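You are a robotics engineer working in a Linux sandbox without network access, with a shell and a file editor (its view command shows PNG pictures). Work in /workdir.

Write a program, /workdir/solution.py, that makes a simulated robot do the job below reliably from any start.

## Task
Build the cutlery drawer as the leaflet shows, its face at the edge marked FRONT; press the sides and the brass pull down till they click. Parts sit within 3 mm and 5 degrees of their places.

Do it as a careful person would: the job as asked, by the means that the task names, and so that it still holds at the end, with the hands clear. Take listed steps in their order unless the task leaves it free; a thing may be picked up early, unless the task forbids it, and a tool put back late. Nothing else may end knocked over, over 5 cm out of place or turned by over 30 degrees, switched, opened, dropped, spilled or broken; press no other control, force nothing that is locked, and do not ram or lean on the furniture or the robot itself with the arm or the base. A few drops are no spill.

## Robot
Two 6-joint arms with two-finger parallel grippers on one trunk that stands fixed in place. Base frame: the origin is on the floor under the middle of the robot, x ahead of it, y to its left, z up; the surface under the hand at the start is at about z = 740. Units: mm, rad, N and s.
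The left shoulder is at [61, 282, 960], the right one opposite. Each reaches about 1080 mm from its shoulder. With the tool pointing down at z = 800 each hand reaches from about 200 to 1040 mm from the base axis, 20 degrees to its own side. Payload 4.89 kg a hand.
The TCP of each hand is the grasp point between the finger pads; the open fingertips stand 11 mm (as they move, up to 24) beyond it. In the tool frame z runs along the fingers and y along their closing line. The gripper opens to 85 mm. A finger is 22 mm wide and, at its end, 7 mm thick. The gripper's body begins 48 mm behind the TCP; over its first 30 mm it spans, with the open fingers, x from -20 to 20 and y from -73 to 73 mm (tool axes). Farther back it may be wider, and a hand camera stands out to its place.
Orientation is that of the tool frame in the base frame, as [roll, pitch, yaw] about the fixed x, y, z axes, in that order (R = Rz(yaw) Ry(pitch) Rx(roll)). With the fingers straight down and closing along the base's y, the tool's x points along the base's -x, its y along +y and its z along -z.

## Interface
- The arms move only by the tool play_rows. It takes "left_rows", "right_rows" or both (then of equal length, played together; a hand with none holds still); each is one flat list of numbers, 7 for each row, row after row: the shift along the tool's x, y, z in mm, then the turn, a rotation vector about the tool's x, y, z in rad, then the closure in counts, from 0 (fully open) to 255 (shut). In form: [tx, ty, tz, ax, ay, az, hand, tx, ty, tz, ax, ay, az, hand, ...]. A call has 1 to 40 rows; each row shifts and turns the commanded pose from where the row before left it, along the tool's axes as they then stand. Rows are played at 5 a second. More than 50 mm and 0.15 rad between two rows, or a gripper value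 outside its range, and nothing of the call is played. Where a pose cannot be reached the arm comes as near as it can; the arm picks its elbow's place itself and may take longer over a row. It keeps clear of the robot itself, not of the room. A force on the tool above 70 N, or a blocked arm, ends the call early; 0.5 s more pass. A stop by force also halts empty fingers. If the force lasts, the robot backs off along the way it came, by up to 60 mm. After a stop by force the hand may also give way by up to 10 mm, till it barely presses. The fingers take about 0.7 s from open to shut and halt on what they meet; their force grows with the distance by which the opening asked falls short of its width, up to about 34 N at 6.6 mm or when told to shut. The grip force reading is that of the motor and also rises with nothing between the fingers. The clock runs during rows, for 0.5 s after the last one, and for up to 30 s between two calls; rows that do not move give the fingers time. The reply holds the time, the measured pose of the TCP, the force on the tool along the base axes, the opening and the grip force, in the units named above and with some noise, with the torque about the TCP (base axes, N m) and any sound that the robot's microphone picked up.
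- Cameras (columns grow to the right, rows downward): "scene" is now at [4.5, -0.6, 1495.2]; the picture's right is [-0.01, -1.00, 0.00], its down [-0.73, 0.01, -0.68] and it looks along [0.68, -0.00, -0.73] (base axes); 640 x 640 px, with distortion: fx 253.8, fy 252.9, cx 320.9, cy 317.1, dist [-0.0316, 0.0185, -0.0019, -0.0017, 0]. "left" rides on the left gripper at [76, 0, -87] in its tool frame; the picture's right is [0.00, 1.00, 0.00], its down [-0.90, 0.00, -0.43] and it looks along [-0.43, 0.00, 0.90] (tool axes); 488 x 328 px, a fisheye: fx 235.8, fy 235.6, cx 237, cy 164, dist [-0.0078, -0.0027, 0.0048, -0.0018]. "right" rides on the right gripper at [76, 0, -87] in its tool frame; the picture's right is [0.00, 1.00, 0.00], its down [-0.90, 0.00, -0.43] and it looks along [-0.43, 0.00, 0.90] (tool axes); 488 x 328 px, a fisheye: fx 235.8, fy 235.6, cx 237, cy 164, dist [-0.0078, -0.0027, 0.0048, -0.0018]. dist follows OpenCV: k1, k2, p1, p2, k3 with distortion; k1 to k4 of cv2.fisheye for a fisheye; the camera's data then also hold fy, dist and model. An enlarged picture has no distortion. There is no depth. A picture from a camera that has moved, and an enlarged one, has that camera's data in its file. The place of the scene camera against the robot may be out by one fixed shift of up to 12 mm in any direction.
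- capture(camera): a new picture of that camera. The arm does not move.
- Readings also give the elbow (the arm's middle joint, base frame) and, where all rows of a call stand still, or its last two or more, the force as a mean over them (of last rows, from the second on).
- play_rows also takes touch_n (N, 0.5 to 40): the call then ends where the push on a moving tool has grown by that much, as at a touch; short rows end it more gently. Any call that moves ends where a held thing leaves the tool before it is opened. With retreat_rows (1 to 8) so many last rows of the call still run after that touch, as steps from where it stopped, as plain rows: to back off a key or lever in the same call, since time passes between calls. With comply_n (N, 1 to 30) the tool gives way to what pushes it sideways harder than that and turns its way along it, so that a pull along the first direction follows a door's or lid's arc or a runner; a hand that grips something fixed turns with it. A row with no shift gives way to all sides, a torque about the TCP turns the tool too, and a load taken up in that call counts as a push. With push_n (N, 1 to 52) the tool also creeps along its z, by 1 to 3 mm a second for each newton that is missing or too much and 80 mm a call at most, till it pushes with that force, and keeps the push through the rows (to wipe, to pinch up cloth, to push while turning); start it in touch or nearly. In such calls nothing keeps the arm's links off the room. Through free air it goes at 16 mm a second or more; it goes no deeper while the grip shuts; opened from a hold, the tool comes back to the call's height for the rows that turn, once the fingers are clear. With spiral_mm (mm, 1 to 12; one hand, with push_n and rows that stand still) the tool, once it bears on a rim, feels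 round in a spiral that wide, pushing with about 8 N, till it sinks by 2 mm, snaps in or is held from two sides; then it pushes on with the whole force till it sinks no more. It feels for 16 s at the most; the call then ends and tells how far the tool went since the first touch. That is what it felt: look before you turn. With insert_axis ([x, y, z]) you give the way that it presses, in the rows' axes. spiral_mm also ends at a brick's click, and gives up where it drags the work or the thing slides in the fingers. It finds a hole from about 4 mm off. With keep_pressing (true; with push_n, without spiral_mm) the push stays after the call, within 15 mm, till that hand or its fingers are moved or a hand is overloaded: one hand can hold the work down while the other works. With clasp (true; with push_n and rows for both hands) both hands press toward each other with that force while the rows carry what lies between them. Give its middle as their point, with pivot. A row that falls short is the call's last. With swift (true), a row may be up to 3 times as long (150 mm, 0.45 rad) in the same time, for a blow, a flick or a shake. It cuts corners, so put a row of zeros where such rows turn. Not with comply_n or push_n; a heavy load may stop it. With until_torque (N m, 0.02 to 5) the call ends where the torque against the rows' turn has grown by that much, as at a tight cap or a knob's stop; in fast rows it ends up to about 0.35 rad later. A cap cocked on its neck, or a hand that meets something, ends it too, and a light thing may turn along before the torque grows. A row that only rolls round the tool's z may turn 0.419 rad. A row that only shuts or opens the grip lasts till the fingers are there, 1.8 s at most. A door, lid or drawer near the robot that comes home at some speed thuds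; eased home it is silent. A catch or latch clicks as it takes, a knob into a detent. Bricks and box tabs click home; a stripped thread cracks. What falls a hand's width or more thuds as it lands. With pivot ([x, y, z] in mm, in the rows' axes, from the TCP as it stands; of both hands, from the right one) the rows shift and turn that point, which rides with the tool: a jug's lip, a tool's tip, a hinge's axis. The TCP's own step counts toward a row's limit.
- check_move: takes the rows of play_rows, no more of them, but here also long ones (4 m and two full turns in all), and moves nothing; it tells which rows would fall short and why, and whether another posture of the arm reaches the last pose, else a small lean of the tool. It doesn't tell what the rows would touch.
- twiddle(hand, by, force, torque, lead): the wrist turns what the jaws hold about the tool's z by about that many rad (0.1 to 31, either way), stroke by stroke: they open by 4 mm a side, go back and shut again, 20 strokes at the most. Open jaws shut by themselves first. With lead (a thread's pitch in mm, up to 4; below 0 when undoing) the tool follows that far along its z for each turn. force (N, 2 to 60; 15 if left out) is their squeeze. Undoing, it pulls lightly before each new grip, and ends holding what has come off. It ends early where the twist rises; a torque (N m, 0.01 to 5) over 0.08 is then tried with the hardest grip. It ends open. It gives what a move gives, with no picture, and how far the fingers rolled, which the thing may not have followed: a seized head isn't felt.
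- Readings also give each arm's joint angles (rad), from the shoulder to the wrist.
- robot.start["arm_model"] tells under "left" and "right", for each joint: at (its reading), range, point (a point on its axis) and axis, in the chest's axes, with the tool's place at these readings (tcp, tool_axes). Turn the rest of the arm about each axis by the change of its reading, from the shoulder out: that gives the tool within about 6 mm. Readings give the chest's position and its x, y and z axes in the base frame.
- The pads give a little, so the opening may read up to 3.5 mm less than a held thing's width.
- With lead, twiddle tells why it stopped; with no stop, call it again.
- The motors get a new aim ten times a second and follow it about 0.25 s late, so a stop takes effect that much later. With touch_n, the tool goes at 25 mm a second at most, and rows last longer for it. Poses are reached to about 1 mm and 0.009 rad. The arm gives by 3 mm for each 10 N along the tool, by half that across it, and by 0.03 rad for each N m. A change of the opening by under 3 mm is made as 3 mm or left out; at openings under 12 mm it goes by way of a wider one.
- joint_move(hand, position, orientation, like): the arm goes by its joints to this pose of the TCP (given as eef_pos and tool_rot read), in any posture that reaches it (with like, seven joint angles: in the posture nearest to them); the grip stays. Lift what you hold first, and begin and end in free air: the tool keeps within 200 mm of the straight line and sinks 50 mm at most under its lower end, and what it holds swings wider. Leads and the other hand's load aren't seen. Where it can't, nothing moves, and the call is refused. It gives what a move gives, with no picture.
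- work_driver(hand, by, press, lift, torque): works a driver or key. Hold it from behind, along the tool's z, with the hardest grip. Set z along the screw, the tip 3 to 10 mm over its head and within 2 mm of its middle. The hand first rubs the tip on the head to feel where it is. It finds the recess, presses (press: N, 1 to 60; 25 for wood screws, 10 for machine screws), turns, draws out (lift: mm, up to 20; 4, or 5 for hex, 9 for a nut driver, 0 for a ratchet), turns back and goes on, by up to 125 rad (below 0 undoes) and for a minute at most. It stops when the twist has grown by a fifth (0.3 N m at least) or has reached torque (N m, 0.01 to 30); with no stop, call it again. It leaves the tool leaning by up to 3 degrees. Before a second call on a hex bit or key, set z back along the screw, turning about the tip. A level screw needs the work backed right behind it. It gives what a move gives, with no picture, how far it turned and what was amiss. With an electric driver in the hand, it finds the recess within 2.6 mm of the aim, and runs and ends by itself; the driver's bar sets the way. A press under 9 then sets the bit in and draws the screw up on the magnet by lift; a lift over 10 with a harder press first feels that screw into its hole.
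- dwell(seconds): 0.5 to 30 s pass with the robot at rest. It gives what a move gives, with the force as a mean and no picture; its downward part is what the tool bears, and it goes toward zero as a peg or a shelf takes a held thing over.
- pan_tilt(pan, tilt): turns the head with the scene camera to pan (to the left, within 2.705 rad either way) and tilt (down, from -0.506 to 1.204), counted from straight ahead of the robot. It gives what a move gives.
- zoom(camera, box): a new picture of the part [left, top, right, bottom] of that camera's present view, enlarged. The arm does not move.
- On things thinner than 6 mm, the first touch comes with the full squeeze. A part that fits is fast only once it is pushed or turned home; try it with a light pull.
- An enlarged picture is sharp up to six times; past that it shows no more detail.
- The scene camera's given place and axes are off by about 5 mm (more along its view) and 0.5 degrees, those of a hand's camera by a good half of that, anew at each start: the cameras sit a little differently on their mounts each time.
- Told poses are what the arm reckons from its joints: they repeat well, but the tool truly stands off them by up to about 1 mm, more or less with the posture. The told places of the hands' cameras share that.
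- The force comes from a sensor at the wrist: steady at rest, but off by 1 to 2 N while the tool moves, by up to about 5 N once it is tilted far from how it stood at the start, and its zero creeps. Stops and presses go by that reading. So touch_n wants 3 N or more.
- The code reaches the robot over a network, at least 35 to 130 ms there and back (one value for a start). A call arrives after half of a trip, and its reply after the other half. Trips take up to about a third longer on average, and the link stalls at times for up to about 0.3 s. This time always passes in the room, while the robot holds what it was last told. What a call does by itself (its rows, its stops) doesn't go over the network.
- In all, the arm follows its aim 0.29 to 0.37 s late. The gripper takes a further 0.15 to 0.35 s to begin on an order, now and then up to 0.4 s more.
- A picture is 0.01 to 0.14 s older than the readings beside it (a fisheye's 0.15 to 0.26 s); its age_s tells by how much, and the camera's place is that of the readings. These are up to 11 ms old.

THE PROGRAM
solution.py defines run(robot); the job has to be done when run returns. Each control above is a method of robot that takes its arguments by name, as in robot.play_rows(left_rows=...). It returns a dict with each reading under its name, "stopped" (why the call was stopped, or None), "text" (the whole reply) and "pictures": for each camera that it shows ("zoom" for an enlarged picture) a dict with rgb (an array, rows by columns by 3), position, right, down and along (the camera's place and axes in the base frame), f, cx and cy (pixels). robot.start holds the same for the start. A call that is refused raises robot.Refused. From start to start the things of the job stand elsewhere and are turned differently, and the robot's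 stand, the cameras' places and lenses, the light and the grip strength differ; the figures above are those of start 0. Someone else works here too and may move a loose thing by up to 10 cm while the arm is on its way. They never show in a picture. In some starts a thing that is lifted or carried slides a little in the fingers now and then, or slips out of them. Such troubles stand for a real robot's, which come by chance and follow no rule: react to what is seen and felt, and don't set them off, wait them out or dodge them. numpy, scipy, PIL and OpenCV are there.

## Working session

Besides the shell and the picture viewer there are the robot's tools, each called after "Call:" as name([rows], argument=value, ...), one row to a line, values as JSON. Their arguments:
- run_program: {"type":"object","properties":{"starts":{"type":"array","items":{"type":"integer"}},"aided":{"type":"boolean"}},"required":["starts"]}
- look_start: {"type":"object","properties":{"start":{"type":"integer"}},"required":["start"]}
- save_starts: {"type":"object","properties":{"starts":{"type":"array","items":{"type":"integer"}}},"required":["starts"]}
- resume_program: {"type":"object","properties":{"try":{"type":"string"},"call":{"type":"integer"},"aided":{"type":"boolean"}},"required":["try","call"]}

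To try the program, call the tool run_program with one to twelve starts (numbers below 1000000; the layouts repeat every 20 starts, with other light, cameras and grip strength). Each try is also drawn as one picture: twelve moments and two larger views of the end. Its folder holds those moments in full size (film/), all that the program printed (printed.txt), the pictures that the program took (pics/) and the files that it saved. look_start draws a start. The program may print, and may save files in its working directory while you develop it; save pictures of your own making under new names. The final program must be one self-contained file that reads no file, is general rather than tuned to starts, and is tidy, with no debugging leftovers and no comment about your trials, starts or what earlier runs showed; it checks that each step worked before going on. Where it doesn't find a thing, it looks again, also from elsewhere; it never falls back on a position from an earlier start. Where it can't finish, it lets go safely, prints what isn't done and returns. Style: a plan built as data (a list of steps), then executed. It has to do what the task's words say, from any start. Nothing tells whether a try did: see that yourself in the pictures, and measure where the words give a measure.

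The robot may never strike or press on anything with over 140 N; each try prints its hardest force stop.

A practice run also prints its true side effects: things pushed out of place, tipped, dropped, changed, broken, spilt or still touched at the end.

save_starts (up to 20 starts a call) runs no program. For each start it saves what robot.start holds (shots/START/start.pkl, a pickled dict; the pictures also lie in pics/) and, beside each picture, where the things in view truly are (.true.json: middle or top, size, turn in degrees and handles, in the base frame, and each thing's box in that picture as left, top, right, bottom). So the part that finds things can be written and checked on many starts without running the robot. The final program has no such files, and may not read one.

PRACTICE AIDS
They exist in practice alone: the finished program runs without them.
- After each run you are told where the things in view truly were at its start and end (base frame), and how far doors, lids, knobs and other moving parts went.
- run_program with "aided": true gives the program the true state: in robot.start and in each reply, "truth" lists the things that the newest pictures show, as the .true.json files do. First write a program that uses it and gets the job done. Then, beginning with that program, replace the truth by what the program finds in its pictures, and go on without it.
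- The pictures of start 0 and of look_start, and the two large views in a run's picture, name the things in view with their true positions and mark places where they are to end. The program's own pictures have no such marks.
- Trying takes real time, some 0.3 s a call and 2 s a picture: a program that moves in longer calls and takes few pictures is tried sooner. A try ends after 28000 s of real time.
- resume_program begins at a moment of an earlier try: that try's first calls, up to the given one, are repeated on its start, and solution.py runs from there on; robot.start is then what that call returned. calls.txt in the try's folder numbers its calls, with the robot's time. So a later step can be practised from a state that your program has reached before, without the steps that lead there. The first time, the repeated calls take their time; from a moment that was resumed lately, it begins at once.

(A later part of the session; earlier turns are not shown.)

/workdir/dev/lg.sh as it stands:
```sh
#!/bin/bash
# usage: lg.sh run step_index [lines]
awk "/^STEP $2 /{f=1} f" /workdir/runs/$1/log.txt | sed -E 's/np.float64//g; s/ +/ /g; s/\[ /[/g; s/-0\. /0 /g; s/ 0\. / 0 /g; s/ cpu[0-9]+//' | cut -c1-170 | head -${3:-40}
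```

```bash
cd /workdir && bash dev/lg.sh 042_start246 2 130
```

```text
STEP 2 #71 left side
[205s #71] build_in left side
[205s #71] pick left side
 scores ((0.83), (0.83))
 confirm [0.4 -0.1 0 0. 0 -2.7] err None
 scores ((0.88), (0.88))
 confirm [-3.1 -0.7 0 0. 0 0.5] err None
transfer left 0.050481311122460786
[226s #84] insert left left side 
 call 85 play_rows | stopped in row 4 (left hand): the held thing left the tool; the commanded pose is now the | heard 
SETBACK the left side slipped out of the left hand
[228s #85] get_clear
[228s #85] build_in left side
[228s #85] find left side
[228s #85] look_for left side 
 found [None, ((0.0), -53), ((0.83), 448)]
 at [768.22 187.96 782.27] up [0. -0.72 0.69] err None
[231s #90] park left side
[231s #90] drag left side 
[273s #96] get_clear
[276s #98] find left side
[276s #98] look_for left side 
 found [None, ((0.0), -77), ((0.83), 507)]
 at [785.37 187.22 786.18] up [-0.06 -0.73 0.69] err None
[282s #104] park left side
[282s #104] park left side
SETBACK no hand can take the left side to its seat
[282s #104] get_clear
[282s #104] build_in left side
[282s #104] find left side
[282s #104] look_for left side 
 found [((0.34), 8), ((0.67), 233), ((0.8), 541)]
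 at [785.27 187.53 785.85] up [-0.06 -0.72 0.69] err None
[306s #108] find right side
[306s #108] look_for right side 
 found [((0.81), 285), ((0.81), 283), ((0.81), 285)]
 at [766.44 124.65 783.16] up [0. 0 1.] err None
[324s #112] find long divider
[324s #112] look_for long divider 
 found [((0.38), 2), ((0.02), -21), ((0.48), 32)]
 at [769.99 284.98 755.84] up [-0.5 0.14 0.85] err None
 found [((0.36), 2), ((0.02), -56), ((0.36), 13)]
 at [769.68 284.86 756.07] up [-0.5 0.14 0.85] err None
 found [((0.37), 2), ((0.02), -87), ((0.31), -12)]
 at [768.43 209.03 768.57] up [-0.07 0.06 1. ] err None
 found [((0.62), 78), ((0.41), 30), ((0.56), 66)]
 at [767.77 211.07 773.27] up [0 -0.21 0.98] err None
[398s #131] park left side
[398s #131] park left side
SETBACK no hand can take the left side to its seat
[398s #131] get_clear
[398s #131] get_clear
[432s #132] build_in left side
 drawer 0.91
[435s #134] find left side
[435s #134] look_for left side 
 found [((0.37), 27), ((0.35), 12), ((0.76), 494)]
 at [785.57 187.58 785.66] up [-0.06 -0.73 0.68] err None
[443s #139] find right side
[443s #139] look_for right side 
 found [((0.81), 280), ((0.81), 279), ((0.81), 280)]
 at [766.23 124.65 783.68] up [0. 0 1.] err None
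[460s #143] find long divider
[460s #143] look_for long divider 
 found [((0.4), 6), ((0.04), -17), ((0.36), 7)]
 at [753.31 282.11 773.11] up [0.2 -0.13 0.97] err None
 found [((0.39), 3), ((0.01), -64), ((0.31), -4)]
 at [773.37 211.76 757.54] up [-0.06 -0.08 0.99] err None
 found [((0.42), 4), ((0.14), -133), ((0.43), 9)]
 at [772.61 211.62 758.74] up [-0.06 -0.09 0.99] err None
 found [((0.47), 31), ((0.15), -170), ((0.44), 35)]
 at [785.63 213.87 749.84] up [-0.08 0.05 1. ] err None
[572s #178] look_for long divider 
 found [None, ((0.02), -38), ((0.38), 5)]
 at [796.11 171.6 722.6 ] up [-0.37 -0.9 -0.22] err None
 found [((0.03), -64), ((0.03), -100), ((0.39), 8)]
 at [797.26 171.72 712.85] up [-0.39 -0.92 0.08] err None
 found [((0.04), -85), ((0.06), -109), ((0.34), 1)]
 at [796.4 171.9 713.37] up [-0.38 -0.92 0.08] err None
 found [((0.04), -107), ((0.38), 20), ((0.39), 25)]
 at [769.45 203.14 742.54] up [-0.02 -0.32 0.95] err None
[680s #212] look_for long divider 
 found [((0.04), -36), ((0.03), -34), ((0.38), 8)]
 at [760.5 209.14 751.07] up [-0.32 -0.14 0.94] err None
 found [((0.02), -58), ((0.22), -30), ((0.56), 16)]
 at [768.12 208.49 748.7 ] up [-0.31 -0.15 0.94] err None
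[696s #220] pick left side
 scores ((0.82), (0.82))
 confirm [-0.5 -1. 1.5 8.8 -7.9 -0.6] err None
 scores ((0.81), (0.84))
 confirm [-0.9 -0.4 1.5 -23.1 15.8 3.1] err None
transfer left 12.021858421819669
[722s #230] insert left left side 
 drawer 0.93
 part 0.55 [1.2 -0.3 -2.9 -0.1 -22.8 0.1] err None drawer [0.4 1. 1.9] err None
 call 235 play_rows | stopped in row 8 (left hand): the held thing left the tool; the commanded pose is now the | heard thud
stopped in row 8 (left hand): the held thing left the tool; the commanded pose is now the measured one
SETBACK the left side slipped out of the left hand
[731s #235] get_clear
[731s #235] get_clear
[735s #236] build_in left side
 drawer 0.79
[739s #238] find left side
[739s #238] look_for left side 
 found [((0.1), -130), ((0.62), 184), ((0.83), 335)]
 at [642.84 22.17 788.78] up [-0.06 0.04 1. ] err None
[748s #244] pick left side
 scores ((0.87), (0.87))
 confirm [-0.7 -0.7 0.8 -13.8 -0.4 -1.4] err None
 scores ((0.86), (0.83))
 confirm [-0.7 -0.7 0 -22.8 -59.4 -0.9] err None
transfer right 0.054191237203086766
[779s #254] insert right left side 
 drawer 0.94
 part 0.87 [0.9 -0.2 -0.7 0.2 59.1 0.7] err None drawer [-0.3 -0.7 -0.8] err None
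 drawer 0.94
 part 0.56 [0. 0 0.3 0 0.2 0.2] err None drawer [-0.2 0.6 0.2] err None
 rim 4.5 force [-0.4 0.3 0.3] [0.08, 0.05, 0.02]
 short 1.8 (0, 0)
[802s #269] secure left side left side
[802s #269] press left side 
 excess at touch 0.2
 pressing [0. 0 0.] [0. 0 0.] [0. 0.2 0.7] wanted [0 0 20.7]
 pressing [0.3 0.4 -0.3] [-0.01 0 -5.2 ] [-0.5 -0.5 9.6] wanted [0 0 29.6]
 call 274 play_rows | | heard snap
 pressing [-0.4 -0.1 -1.4] [-0.11 -0.11 -10.4 ] [-2.3 -1.6 17.9] wanted [0 0 37.9]
 pressed [-0.4 -0.1 -1.4] [-2.3 -1.6 17.9] excess -1.2
[810s #275] inspect left side 
 drawer 0.95
 part 0.86 [-0.1 -0.5 0.4 1. 0 -2.6] err None drawer [0.4 0.8 0.8] err None
```

View /workdir/runs/042_start246/film.png

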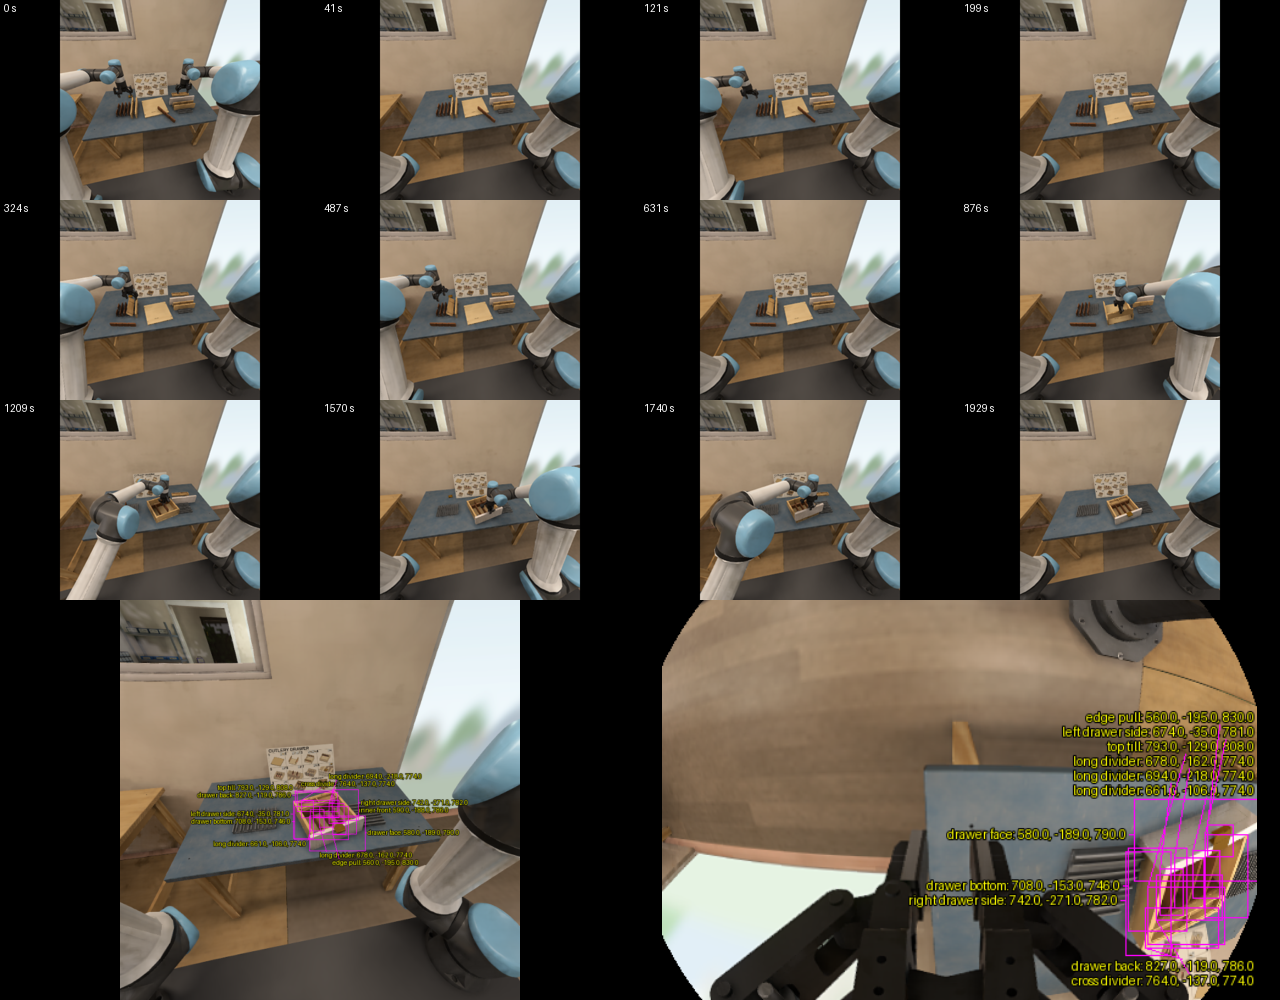

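```bash
cd /workdir && bash dev/lg.sh 042_start246 12 130
```

```text
STEP 12 #685 face
[1453s #685] build_in face
[1453s #685] pick face
 scores ((0.85), (0.85))
SETBACK the face stands otherwise than it seemed
[1466s #690] get_clear
[1466s #690] build_in face
[1466s #690] pick face
 scores ((0.82), (0.82))
 confirm [-0.9 1.9 0 0 0 -0.3] err None
 scores ((0.85), (0.84))
 confirm [0.1 -0.1 0 0 0 -0.2] err None
transfer right 2.8050255609812282
[1478s #698] insert right face 
 drawer 0.66
 part 0.84 [-0.2 -0.1 0.1 0.4 -1.4 0.3] err None drawer [-0.5 -1.2 -0.5] err None
 drawer 0.66
 part 0.84 [0. -0.3 0.1 0.3 -0.4 0.2] err None drawer [-0.1 -0.2 0.2] err None
 rim 72.5 force [0.1 -0.8 0.1] [0.13, 0.0, 0.01]
 rim 67 force [-0.8 -1.2 -0.6] [0.19, -0.11, 0.01]
 rim 67 force [-0.7 -0.7 -0.1] [0.12, -0.09, 0.0]
 rim 15.5 force [1.4 0.5 5.2] [-0.15, -0.04, -0.05]
 rim 15.5 force [0.3 -0.2 4.5] [-0.19, -0.02, -0.1]
 short 16.4 (0, 0)
 drawer 0.66
 part 0.84 [0. 0.4 -0.4 0.4 -7.4 0.3] err None drawer [0 0.1 0 ] err None
 drawer 0.65
 part 0.86 [1.1 0.2 -3.8 0.1 0 0.3] err None drawer [0.6 0.2 -0.7] err None
 drawer 0.66
 part 0.86 [-1.1 -0.5 0 0.1 -0.2 0.3] err None drawer [-0.5 -0.3 0.7] err None
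 rim 72.5 force [0.2 -0.3 1.1] [0.14, 0.04, -0.01]
 rim 67 force [0.3 0.1 0.8] [0.08, 0.05, 0.0]
 rim 15.5 force [0.1 0.6 3.1] [-0.26, -0.03, -0.02]
 short 16.3 (0, 0)
 drawer 0.66
 part 0.85 [0.8 0 0.4 0.3 -3.3 0.2] err None drawer [0.4 0.1 -0.2] err None
 drawer 0.66
 part 0.84 [0.2 0.4 -0.4 0 -0.1 0.2] err None drawer [0.1 0.1 0.2] err None
 rim 72.5 force [-0.7 0 -0.3] [0.24, -0.02, -0.01]
 rim 67 force [-1.2 0.2 0.4] [0.22, -0.07, 0.01]
 rim 67 force [-1.1 0.2 -0.2] [0.2, -0.05, -0.01]
 rim 67 force [-1.2 0.3 -0.3] [0.2, -0.06, 0.0]
 rim 67 force [-1. 0.7 -0.4] [0.15, -0.03, 0.0]
 rim 15.5 force [-1.8 0 7.3] [0.27, -0.21, 0.02]
 rim 15.5 force [-0.2 -0.6 6.9] [0.27, -0.21, 0.0]
 short 18.6 (0, -1.5)
 drawer 0.66
 part 0.85 [0 0.1 0.2 0.4 0.6 0.4] err None drawer [0 0 -0.2] err None
 drawer 0.65
 part 0.84 [0.3 0.1 -0.3 0.2 0.5 0.3] err None drawer [0.2 0.1 -0.2] err None
 rim 72.5 force [-0.8 0.3 -0.1] [0.07, -0.14, -0.01]
 rim 67 force [-0.2 0.2 0.1] [0.1, -0.03, 0.01]
 rim 15.5 force [0.5 0.1 3.1] [-0.18, -0.09, 0.0]
 short 16.6 (0, 1.5)
 drawer 0.66
 part 0.86 [-0.5 -0.5 0.2 0.2 -0.9 0 ] err None drawer [-0.3 -0.2 0.6] err None
 drawer 0.66
 part 0.86 [0.2 0.3 0 -0.2 -0.1 0 ] err None drawer [0.1 0.3 0.2] err None
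 rim 72.5 force [0.2 0.6 -0.3] [0.08, 0.07, -0.01]
 rim 67 force [-0.4 -0.1 0.5] [0.18, -0.01, 0.0]
 rim 15.5 force [-1. 2.2 4.2] [-0.31, -0.06, -0.06]
 rim 15.5 force [0.4 0.4 1.3] [-0.2, -0.05, -0.01]
 short 8.1 (2, 0)
[1632s #786] secure face face
[1632s #786] inspect face 
 drawer 0.67
 part 0.45 [1.9 -0.9 11. 9.4 -59.2 -4.3] err None drawer [-0.2 -0.2 0 ] err None
 off [2.2 -0.7 11. 9.4 -59.2 -4.3]
SETBACK the face doesn't go home
[1633s #789] get_clear
[1633s #789] build_in face
[1633s #789] secure face face
[1633s #789] inspect face 
 drawer 0.68
 part 0.43 [0.9 -0.9 11.4 8.3 -44.9 -3. ] err None drawer [0.1 0.3 0.1] err None
 off [0.9 -0.7 11.4 8.3 -44.9 -3.1]
[1636s #792] press face 
 excess at touch -5.8
 pressing [0. 0 0.] [0. 0 0.] [0.1 0.1 1.1] wanted [-4.01 -1.18 18.53]
 pressing [0.6 0.7 -0.2] [1.03 0.37 -4.5 ] [-3.4 -2.1 10.7] wanted [-4.01 -1.18 18.53]
 pressing [0.5 0.7 -0.3] [1.23 0.14 -6.5 ] [-3.8 -1. 15.3] wanted [-4.01 -1.18 18.53]
 pressed [0.5 0.7 -0.3] [-3.8 -1. 15.3] excess -6.1
[1648s #798] pick face
 scores ((0.77), (0.77))
 confirm [0.9 0.3 1. -3.5 -18.4 -0.8] err None
 scores ((0.8), (0.78))
 confirm [0.5 -0.2 -1.4 -7.4 -10.2 0.2] err None
transfer left 2.794845761695038
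[1671s #810] insert left face 
 drawer 0.65
 part 0.68 [1.9 0.6 -3.3 0.3 -11.3 0.4] err None drawer [0.1 0.5 -1.3] err None
 drawer 0.64
 part 0.69 [0.4 0 -0.1 0.3 1.3 0.4] err None drawer [0.3 -0.1 0.1] err None
 rim 72.5 force [0.3 0.1 0.3] [-0.07, 0.02, -0.01]
 rim 67 force [0.5 -0.6 0.9] [0.01, 0.06, 0.0]
 rim 15.5 force [-0.9 0.4 3.4] [-0.37, -0.15, -0.01]
 short 16.7 (0, 0)
 drawer 0.65
 part 0.77 [-0.4 0.2 0.3 0.6 -8.8 0.4] err None drawer [-0.6 0 0.9] err None
 drawer 0.65
 part 0.75 [0 0.2 0 0.6 1.6 0.1] err None drawer [0.1 0.4 -0.3] err None
 rim 72.5 force [0. -0.8 -0.3] [0.1, -0.04, -0.01]
 rim 67 force [0.3 0.3 0 ] [-0.03, 0.01, 0.0]
 rim 15.5 force [0.2 0.8 3.6] [-0.54, -0.14, 0.01]
 short 17.1 (0, 0)
 drawer 0.65
 part 0.79 [0.2 0 -0.1 0.6 -6.1 0.2] err None drawer [0. -0.3 0.2] err None
 drawer 0.65
 part 0.79 [0. 0.3 0.2 0.6 0.3 0.2] err None drawer [0 0.4 -0.4] err None
 rim 72.5 force [0.1 -0.1 -1.6] [0.02, 0.04, 0.0]
 rim 67 force [-0.4 -0.2 -1.3] [0.01, -0.03, 0.01]
 rim 15.5 force [3.7 0.5 4.1] [-0.17, -0.11, 0.02]
 rim 15.5 force [1.3 0.7 2.8] [-0.16, -0.04, 0.04]
 rim 15.5 force [-0.6 0.3 0.3] [-0.04, 0.05, -0.07]
 short 3.0 (0, -1.5)
[1758s #859] secure face face
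[1758s #859] inspect face 
 drawer 0.66
 part 0.82 [-0.3 0.4 -0.7 1.2 -0.9 -7.4] err None drawer [0.6 -0.8 0.3] err None
 off [-0.3 0 -0.6 1.2 -0.9 -7.9]
STEP 13 #862 pull
[1759s #862] build_in pull
[1759s #862] park pull
[1759s #862] drag pull 
[1782s #870] get_clear
[1785s #872] find pull
[1785s #872] look_for pull 
 found [((0.17), -71), ((0.68), 151), ((0.71), 166)]
 at [930.8 215.88 746.73] up [-0.03 -0.02 1. ] err None
 found [((0.07), -222), ((0.7), 318), ((0.72), 338)]
```

```bash
cd /workdir && cat src/20_shapes.py
```

```text
# ---------------------------------------------------------------------------------------------
# The parts.  Each has x along its length, y across it and z up, about its middle.
# ---------------------------------------------------------------------------------------------

HALF_TURN = {"x": spin(X, np.pi), "y": spin(Y, np.pi), "z": spin(Z, np.pi)}


@dataclass
class Edges:
    """Points on a shape's edges.  The normals of the two faces that meet there are as long as
    these faces are wide.  Details are the edges that tell the shape from its likes."""
    points: np.ndarray
    tangents: np.ndarray
    normals: np.ndarray
    details: np.ndarray

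    def __getitem__(self, which):
        return Edges(*(values[which] for values in vars(self).values()))

    def __add__(self, other):
        return Edges(*map(np.concatenate, zip(vars(self).values(), vars(other).values())))

    def at(self, pose):
        turn = pose[:3, :3].T
        return Edges(carry(pose, self.points), self.tangents @ turn, self.normals @ turn,
                     self.details)


def convex_edges(solid, cuts, spacing):
    """The outer edges of what is left of the solid boxes once the cuts are taken away."""
    boxes = solid + cuts
    points, axes, owners = [], [], []
    for owner, (centre, half) in enumerate(zip(boxes.centres, boxes.halves)):
        for axis, signs in itertools.product(range(3), itertools.product((-1, 1), repeat=2)):
            count = max(int(2 * half[axis] / spacing), 2 * int(half[axis] > 1.2))
            for along in (np.arange(count) + 0.5) / max(count, 1) * 2 - 1:
                points.append(centre + half * np.roll([along, *signs], axis))
                axes.append(np.roll(np.eye(3), -axis, 0))
                owners.append(owner)
    points, axes, owners = np.array(points), np.array(axes), np.array(owners)
    sides = np.array(list(itertools.product((-1.0, 1.0), repeat=2)))
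    probes = [points + 0.1 * side @ axes[:, 1:] for side in sides]
    filled = np.array([solid.contain(probe) & ~cuts.contain(probe) for probe in probes]).T
    widths = np.maximum(2 * axes[:, [2, 1]] @ boxes.halves[owners][..., None], 4)
    normals = -sides[filled.argmax(1)][:, :, None] * axes[:, 1:] * widths
    return Edges(points, axes[:, 0], normals, owners > 0)[filled.sum(1) == 1]


def hole_rim(centre, radius):
    angles = np.linspace(0, 2 * np.pi, 12, endpoint=False)
    outward = np.c_[np.cos(angles), np.sin(angles), 0 * angles]
    return Edges(centre + radius * outward, np.cross(Z, outward),
                 np.tile(2 * radius * Z, (12, 2, 1)), np.ones(12, bool))


class Shape:
    """A kind of part: its colour, its solid boxes, the boxes to hold it by, its edges, the half
    turns that leave it alike and, if it clicks home, the places on its top to press on."""

    def __init__(self, colour, size, solid=None, cuts=(), alike="", spacing=4.0, catches=()):
        self.colour, self.half, self.catches = colour, np.array(size) / 2, catches
        self.hull = self.holds = Boxes(np.zeros(3), np.eye(3), self.half)
        self.boxes = self.hull if solid is None else Boxes.spans(*solid)
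        self.edges = convex_edges(self.boxes, Boxes.spans(*cuts), spacing)
        self.symmetries = [np.eye(4)] + [HALF_TURN[axis] for axis in alike]


def grooves(size, side, places, width, depth):
    _, y, z = np.array(size) / 2
    return [(x - width / 2, x + width / 2, side * y, side * (y - depth), -z, z) for x in places]


def board(colour, size, front_grooves=(), back_grooves=(), alike="y"):
    """A board whose corners are tapered to lead it into its grooves."""
    cuts = grooves(size, -1, front_grooves, 8.6, 4) + grooves(size, 1, back_grooves, 8.6, 4)
    shape = Shape(colour, size, cuts=cuts, alike=alike, spacing=3.0)
    points = shape.edges.points
    inside = shape.half - np.abs(points)
    near_end, near_top = np.clip(1 - inside[:, 0] / 10, 0, 1), np.clip(1 - inside[:, 2] / 8, 0, 1)
    points[:, 0] -= np.sign(points[:, 0]) * 2.0 * near_end * near_top
    points[:, 1] *= 1 - 1.4 / shape.half[1] * near_end * near_top
    return shape


def side_shape(inner_face):
    size = (270, 14, 68)
    dowels = [(x - 3.5, x + 3.5, -3.5, 3.5, -43, -34) for x in (-100, 100)]
    return Shape("pine", size, [(-135, 135, -7, 7, -34, 34), *dowels],
                 grooves(size, inner_face, (-123, 58, 123), 12.6, 5), spacing=3.0,
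                 catches=((0, 0), (-100, 0), (100, 0)))


def bottom_shape():
    shape = Shape("pine", (260, 270, 12), alike="z")
    for x, y in itertools.product((-123, 123), (-100, 100)):
        shape.edges += hole_rim((x, y, 6), 4.3)
    return shape


def face_shape():
    hooks = [(side * 95, side * 115, *span) for side in (-1, 1)
             for span in ((9.5, 32.5, 29.5, 31.5), (29, 32.5, 9.5, 29.5))]
    shape = Shape("white", (290, 19, 95), [(-145, 145, -9.5, 9.5, -47.5, 47.5), *hooks],
                  [(-26, 26, -9.5, 9.5, 44.5, 47.5)], spacing=3.0)
    shape.holds += Boxes.spans(*((x - 10, x + 10, 9.5, 32.5, 9.5, 31.5) for x in (-105, 105)))
    return shape


def till_shape():
    walls = [(-114, 114, side * 23, side * 28, -7, 11) for side in (-1, 1)]
    walls += [(x - 3, x + 3, -23, 23, -7, 11) for x in (-111, 0, 111)]
    shape = Shape("pine", (228, 56, 22), [(-114, 114, -28, 28, -11, -7), *walls], alike="z")
    shape.holds = shape.hull + shape.boxes[[1, 2, 4]]
    return shape


def pull_shape():
    legs = [(-25, 25, y - 1.5, y + 1.5, -8, 5) for y in (-19.5, -3, 19.5)]
    return Shape("brass", (50, 42, 16), [(-25, 25, -21, 21, 5, 8), *legs],
                 [(-25, 25, -4.6, -3.6, 7.6, 8)], spacing=2.0, catches=((0, 9), (0, 7)))


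LONG_SLOTS, SHORT_SLOTS = (-58, 0, 58), (-38.7, 38.7)
SHAPES = {
    "bottom": bottom_shape(),
    "left side": side_shape(-1),
    "right side": side_shape(1),
    "inner front": board("pine", (241.4, 12, 68), back_grooves=LONG_SLOTS),
    "back": board("pine", (241.4, 12, 68), front_grooves=SHORT_SLOTS),
    "cross divider": board("walnut", (241.4, 12, 45), LONG_SLOTS, SHORT_SLOTS),
    "long divider": board("walnut", (176.4, 8, 45), alike="xyz"),
    "short divider": board("walnut", (60.4, 8, 45), alike="xyz"),
    "face": face_shape(),
    "pull": pull_shape(),
    "till": till_shape(),
    "leaflet": Shape("white", (430, 4, 305), spacing=8.0),
}
```

```bash
cd /workdir && for r in $(ls runs | grep -E '^(029|030|031|032|042)'); do [ -f runs/$r/log.txt ] && awk -v r=$r '/^STEP/{name=$4" "$5} /^ +short/{ if ($2+0>6) print r, name, $0 }' runs/$r/log.txt; done | awk '{print $1,$2,$3,$4,$5,$6,$7}' | column -t | head -80; ls runs | grep -E '^(029|030|031|032|042)' | wc -l
```

```text
32bash: column: command not found
```

```bash
cd /workdir && cat src/50_arm.py src/60_world.py
```

```text
# ---------------------------------------------------------------------------------------------
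# The arms
# ---------------------------------------------------------------------------------------------

FULL_OPENING = 85.0
POINT_DOWN = np.diag([-1.0, 1.0, -1.0, 1.0])
CAMERA_MOUNT = shift(76, 0, -87) @ spin(Y, -0.445)
TURN_LIMIT = 3.02
LINK_WIDTHS = np.array([120.0, 115.0, 95.0, 90.0, 90.0, 85.0])
JOINT_CAPS = np.array([60.0, 57.0, 47.0, 45.0, 45.0, 0.0])


def tip_reach(opening):
    """How far the fingertips stand beyond the TCP."""
    return 24.0 - 57.0 * (1 - np.sqrt(1 - ((opening / 2 - 6.5) / 57.0) ** 2))


@lru_cache(maxsize=None)
def gripper_boxes(opening):
    """The gripper with its camera, in the tool frame; the first four boxes are the fingers."""
    pad, tip = opening / 2, tip_reach(opening)
    knuckle = 57 + 5 * opening / FULL_OPENING, -63 - 24 * opening / FULL_OPENING
    layers = [(11, pad, pad + 7.5, tip - 38, tip),
              (11, pad + 3, pad + 13, tip - 38, tip - 10),
              (14, pad, pad + 21, tip - 45, tip - 38),
              (14, pad, pad + 31.5, tip - 57, tip - 45),
              (19, 7 + pad / 4, pad + 20, -60, tip - 50),
              (20, 0, knuckle[0] + 7, -95, -56)]
    spans = [(-x, x, side * y0, side * y1, z0, z1)
             for x, y0, y1, z0, z1 in layers for side in (-1, 1)]
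    couplers = Boxes.bars([(0, side * (pad + 25.5), tip - 51) for side in (-1, 1)],
                          [(0, side * knuckle[0], knuckle[1]) for side in (-1, 1)], 13, 22)
    body = Boxes.spans(*spans, (-19, 19, -36, 36, -62, -51), (-30, 30, -42, 42, -88, -64),
                       (-40, 40, -44, 44, -200, -88), (-58, -30, -18, 18, -126, -79))
    camera = Boxes.spans((-13, 13, -16, 16, -30, -1), (-48, -13, -7, 7, -24, -11))
    return body + couplers + camera.at(CAMERA_MOUNT)


def look_down(place, yaw=0.0):
    return shift(*place) @ spin(Z, yaw) @ POINT_DOWN


@dataclass
class Posture:
    """How an arm stands: its reach to spare, its last joint's angle and its links' ends."""
    spare: float
    turn: float
    links: np.ndarray

    @property
    def feasible(self):
        return self.spare > -2 and abs(self.turn) < TURN_LIMIT

    @property
    def easy(self):
        """Whether there is room left for corrections."""
        return self.spare > 4 and abs(self.turn) < TURN_LIMIT - 0.05

    @property
    def strain(self):
        return max(0, 30 - self.spare) / 25 + 10 * max(0, abs(self.turn) - TURN_LIMIT + 0.2)

    def boxes(self, overhangs=0.0):
        """The links, each longer at both ends by its overhang."""
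        more = unit(np.diff(self.links, axis=0)) * np.reshape(overhangs, (-1, 1))
        return Boxes.bars(self.links[:-1] - more, self.links[1:] + more, LINK_WIDTHS, LINK_WIDTHS,
                          X + 0.3 * Y)


class Arm:
    """One arm: its kinematics, its moves and its load, whose pose in the tool frame is the hold."""

    def __init__(self, link, side):
        self.link, self.side = link, side
        self.sign = 1.0 if side == "left" else -1.0
        model = link.readings["arm_model"][side]
        points, across = np.array(model["point"]), unit(np.array(model["axis"][1]))
        in_plane = points - np.outer((points - points[0]) @ across, across)
        tool_z = np.array(model["tool_axes"])[2]
        wrist_axis = np.array(model["axis"][5])
        wrist = points[5] + wrist_axis * ((points[6] - points[5]) @ wrist_axis)
        self.base = np.array(link.readings["chest position"]) + points[0]
        self.upper = np.linalg.norm(in_plane[3] - in_plane[1])
        self.fore = np.linalg.norm(in_plane[4] - in_plane[3])
        self.offset = (wrist - points[0]) @ across
        self.wrist_length = abs((wrist - points[4]) @ wrist_axis)
        self.tool_length = abs((model["tcp"] - wrist) @ tool_z)
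        self.pitch_limit = model["range"][4][1] - 0.1
        self.aim, self.closure = self.pose, 0
        self.load, self.hold, self.grasp = None, None, None

    @property
    def pose(self):
        pose = shift(*self.link.readings[f"{self.side}_eef_pos"])
        angles = self.link.readings[f"{self.side}_tool_rot"]
        pose[:3, :3] = Rotation.from_euler("xyz", angles).as_matrix()
        return pose

    @property
    def opening(self):
        return self.link.readings[f"{self.side}_gripper_width"]

    @property
    def force(self):
        return np.array(self.link.readings[f"{self.side}_force"])

    def boxes(self, overhangs=0.0):
        gripper = gripper_boxes(round(self.opening)).at(self.pose)
        return gripper + self.posture(self.pose).boxes(overhangs)

    def moving(self):
        """The boxes of the gripper and its load, in the tool frame."""
        gripper = gripper_boxes(round(self.opening))
        return gripper + self.load.shape.boxes.at(self.hold) if self.load else gripper

    def posture(self, pose):
        """The elbow-up posture that gives this pose."""
        wrist = pose[:3, 3] - self.tool_length * pose[:3, 2] - self.base
        radius = max(np.hypot(*wrist[:2]), 200.0)
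        azimuth = np.arctan2(wrist[1], wrist[0]) - np.arcsin(self.offset / radius)
        ahead = np.array([np.cos(azimuth), np.sin(azimuth), 0.0])
        across = np.array([-ahead[1], ahead[0], 0.0])
        tool_ahead, tool_up = pose[:3, 2] @ ahead, pose[2, 2]
        bend = np.hypot(tool_ahead, tool_up)
        wrist_axis = (tool_ahead * Z - tool_up * ahead) / max(bend, 1e-6)
        end = wrist - self.wrist_length * wrist_axis - self.offset * across
        span = np.linalg.norm(end)
        cosine = (span ** 2 + self.upper ** 2 - self.fore ** 2) / (2 * span * self.upper)
        rise = np.arctan2(end[2], end @ ahead) + np.arccos(np.clip(cosine, -1, 1))
        elbow = self.upper * (np.cos(rise) * ahead + np.sin(rise) * Z)
        forearm = np.arctan2((end - elbow) @ ahead, (end - elbow)[2]) % (2 * np.pi)
        pitch = forearm + np.arctan2(tool_ahead, -tool_up)
        spare = min(self.upper + self.fore - 4 - span, span - 260, 400 * (bend - 0.45),
                    400 * (self.pitch_limit - pitch))
        inside = self.offset * across
        links = self.base + np.array([inside, elbow + inside, elbow, end, end + inside, wrist,
                                      wrist + 140 * pose[:3, 2]])
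        turn = np.arctan2(wrist_axis @ pose[:3, 1], -wrist_axis @ pose[:3, 0])
        return Posture(spare, turn, links)

    def way(self, start, goal, step=45.0, turn_step=0.13):
        """Poses on the straight way to the goal; the wrist turns round the side it has room on."""
        axis = np.cross(start[:3, 2], goal[:3, 2])
        swing = unit(axis) * np.arctan2(np.linalg.norm(axis), start[:3, 2] @ goal[:3, 2])
        twist = heading(inverse(make_pose(turn=swing) @ start) @ goal)
        by_joint = self.posture(goal).turn - self.posture(start).turn
        twist += 2 * np.pi * round((by_joint - twist) / (2 * np.pi))
        travel = goal[:3, 3] - start[:3, 3]
        count = int(max(1, np.ceil(np.linalg.norm(travel) / step),
                        np.ceil(np.hypot(twist, np.linalg.norm(swing)) / turn_step)))
        return [moved_to(make_pose(turn=swing * t) @ start @ spin(Z, twist * t),
                         start[:3, 3] + travel * t) for t in np.arange(1, count + 1) / count]

    def rows(self, poses):
        """The rows that lead through the poses, with the aim that each one leaves."""
        rows, aims, aim = [], [], self.aim
        for pose in poses:
            step = difference(pose, aim)
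            step = np.r_[step[:3].round(1), step[3:].round(4)]
            aim = aim @ make_pose(step[:3], step[3:])
            rows.append([*map(float, step), self.closure])
            aims.append(aim)
        return rows, aims

    def play(self, poses, **options):
        """Move through the poses; returns why the move was stopped, or None."""
        for first in range(0, len(poses), 40):
            rows, aims = self.rows(poses[first:first + 40])
            reply = self.link.call("play_rows", **{f"{self.side}_rows": sum(rows, [])}, **options)
            self.aim = self.pose if reply["stopped"] or "push_n" in options else aims[-1]
            if self.load:
                self.follow_load(reply["stopped"] or "")
            if reply["stopped"]:
                return reply["stopped"]
        return None

    def follow_load(self, stop):
        self.load.pose = self.pose @ self.hold
        if "left the tool" in stop or self.opening < self.grasp.width - 4.5:
            part, self.load = self.load, None
            part.lose()
            raise Setback(f"the {part.name} slipped out of the {self.side} hand")

    def move(self, *goals, step=45.0):
        """Go through free air, on straight ways through the goals, and come to rest at the last."""
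        poses = [self.aim]
        for goal in goals:
            poses += self.way(poses[-1], goal, step)
        for _ in range(3):
            stopped = self.play(poses[1:] + poses[-1:])
            if stopped:
                raise Setback(f"the {self.side} hand was stopped: {stopped}")
            astray = np.abs(difference(self.pose, goals[-1]))
            if astray[:3].max() < 1.0 and astray[3:].max() < 0.009:
                return
            self.aim = self.pose
            poses = [self.aim, *self.way(self.aim, goals[-1])]
        if astray[:3].max() > 6:
            raise Setback(f"the {self.side} hand fell short of its goal")

    def touch(self, goal, force):
        """Go slowly toward the goal; returns whether something was met on the way."""
        return self.play(self.way(self.aim, goal, 4.0), touch_n=force) is not None

    def set_opening(self, opening):
        closure = int(round(255 * (1 - np.clip(opening / FULL_OPENING, 0, 1))))
        if closure != self.closure:
            self.closure = closure
            self.play([self.aim])


class Link:
    """The line to the robot; it keeps the newest readings, and counts the catches that hold."""

    def __init__(self, robot):
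        self.robot = robot
        self.readings = dict(robot.start)
        self.latched, self.popped = 0, False

    def call(self, control, **arguments):
        try:
            reply = getattr(self.robot, control)(**arguments)
        except self.robot.Refused as refusal:
            raise Setback(f"{control} was refused: {refusal}") from refusal
        self.readings.update(reply)
        heard = reply["text"].partition("heard:")[2].partition("\n")[0]
        self.latched += heard.count("snap") + heard.count("click") - heard.count("pop")
        self.popped |= "pop" in heard
        return reply


# ---------------------------------------------------------------------------------------------
# What is known of the things on the table
# ---------------------------------------------------------------------------------------------

RACK_FLOOR, RACK_HEIGHT = 10.0, 22.0


def seat(name, x, y, foot=12.0, yaw=0.0):
    """A part's pose in the bottom's frame: x to the right, y away from the edge marked FRONT."""
    return shift(x, y, foot - 6 + SHAPES[name].half[2]) @ spin(Z, yaw)


@dataclass(eq=False)
class Part:
    """A thing with its pose, None while that isn't known, its seat once it is built in, and the
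    directions in which it wouldn't be dragged."""
    name: str
    pose: np.ndarray = None
    seat: np.ndarray = None
    last_pose: np.ndarray = None
    snags: tuple = ()

    @property
    def shape(self):
        return SHAPES[self.name]

    def boxes(self):
        return self.shape.boxes.at(self.pose)

    def lose(self):
        self.last_pose, self.pose, self.seat = self.pose, None, None


def joined(boxes):
    return sum(boxes, Boxes())


def upright(shape, pose):
    """Of the poses that leave the shape alike, the one whose z points most upward."""
    return max((pose @ turn for turn in shape.symmetries), key=lambda alike: round(alike[2, 2], 1))


def squared(pose):
    """The pose, turned so that the axis that is nearest to the upright is truly upright."""
    axis = pose[:3, np.abs(pose[2, :3]).argmax()]
    turn = np.cross(axis * np.sign(axis[2]), Z)
    return moved_to(spin(unit(turn), np.arcsin(np.linalg.norm(turn))) @ pose, pose[:3, 3])


def nearest_alike(shape, pose, other):
    """Of the poses that leave the shape alike, the one nearest to the other."""
    likes = (pose @ turn for turn in shape.symmetries)
    return min(likes, key=lambda alike: apart(shape, alike, other))


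def apart(shape, pose, other):
    """How far the shape's corners move, at the most, from one pose to the other."""
    corners = shape.hull.corners()[0]
    return np.linalg.norm(carry(pose, corners) - carry(other, corners), axis=1).max()


def rack_slot(shape, pose):
    """The piece of rack under a part that stands in one."""
    foot = pose[2, 3] - shape.half[2] - TABLE
    if abs(pose[2, 2]) < 0.999 or abs(foot - RACK_FLOOR) > 3.5 or shape.half[1] > 10:
        return Boxes()
    length, width = min(shape.half[0] + 5, 66), shape.half[1] + 8
    slot = Boxes.spans((-length, length, -width, width, 0, RACK_HEIGHT))
    return slot.at(shift(*pose[:2, 3], TABLE) @ spin(Z, heading(pose)))


class World:
    """The parts, the leaflet, the racks and the table's extent."""

    def __init__(self, names):
        self.bottom, self.leaflet = Part("bottom", seat=np.eye(4)), Part("leaflet")
        self.parts = [self.bottom] + [Part(name) for name in names]
        self.racks, self.drawer_doubted = Boxes(), False
        self.table = np.array([[400.0, -650.0], [1300.0, 650.0]])

    @property
    def built(self):
        return [part for part in self.parts if part.seat is not None]

    @property
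    def loose(self):
        return [part for part in self.parts if part.seat is None and part.pose is not None]

    def next_part(self, name):
        """A part of this name that isn't built in yet."""
        return next(part for part in self.parts if part.name == name and part.seat is None)

    def solids(self, without=()):
        """The boxes of the parts and the leaflet."""
        boxes = joined(part.boxes() for part in self.parts
                       if part.pose is not None and part not in without)
        if self.leaflet.pose is None or self.leaflet in without:
            return boxes
        foot = self.leaflet.pose @ shift(z=-self.leaflet.shape.half[2])
        prop = Boxes.spans((-215, 215, 80, 220, 0, 110)).at(
            shift(*foot[:3, 3]) @ spin(Z, heading(foot)))
        return boxes + self.leaflet.boxes().grown(10) + prop

    def edges(self, without=()):
        return sum((part.shape.edges.at(part.pose) for part in self.parts
                    if part.pose is not None and part not in without), self.bottom.shape.edges[:0])

    def obstacles(self, without=()):
        return self.solids(without) + self.racks

    def racked(self, part):
        slot = rack_slot(part.shape, part.pose)
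        return len(slot) > 0 and slot.grown(-6).gap(self.racks) < 0

    def on_table(self, boxes, margin):
        return within(self.table + [[margin], [-margin]], boxes.corners()).all()

    def settled(self, shape, pose):
        """The pose, set squarely on the table or in a rack if it nearly is, and never too low."""
        square, corners = squared(pose), shape.boxes.at(pose).corners()
        rests = [shift(z=TABLE + floor - shape.hull.at(square).lowest()) @ square
                 for floor in (0, RACK_FLOOR)]
        rest = min(rests, key=lambda rest: apart(shape, rest, pose))
        if apart(shape, rest, pose) < 5.5:
            return rest
        return shift(z=np.max(TABLE - corners[within(self.table, corners), 2], initial=0)) @ pose

    def accept(self, part, finding, least):
        """Note a finding that scores well enough; returns whether the part's pose is known."""
        if finding and finding.score >= least:
            part.pose = upright(part.shape, self.settled(part.shape, finding.pose))
        return part.pose is not None

    def around(self, place, distance):
        """The region of the table that lies round a place."""
        return np.clip(place[:2] + [[-distance], [distance]], *self.table)

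    def set_drawer(self, pose):
        for part in self.built:
            part.pose = pose @ part.seat

    def drawer(self, colours=TINTS):
        """The built parts of these colours, as one shape without the edges in its joints."""
        shape = copy.copy(self.bottom.shape)
        parts = [part for part in self.built if part.shape.colour in colours]
        solids = [part.shape.boxes.at(part.seat) for part in parts]
        shape.boxes, shape.edges = joined(solids), shape.edges[:0]
        for index, part in enumerate(parts):
            edges = part.shape.edges.at(part.seat)
            others = joined(solids[:index] + solids[index + 1:]).grown(1.5)
            shape.edges += edges[~others.contain(edges.points)]
        return shape

    def imagined(self):
        """A copy to try plans in."""
        other = copy.copy(self)
        other.parts = [copy.copy(part) for part in self.parts]
        other.bottom = other.parts[0]
        return other
```

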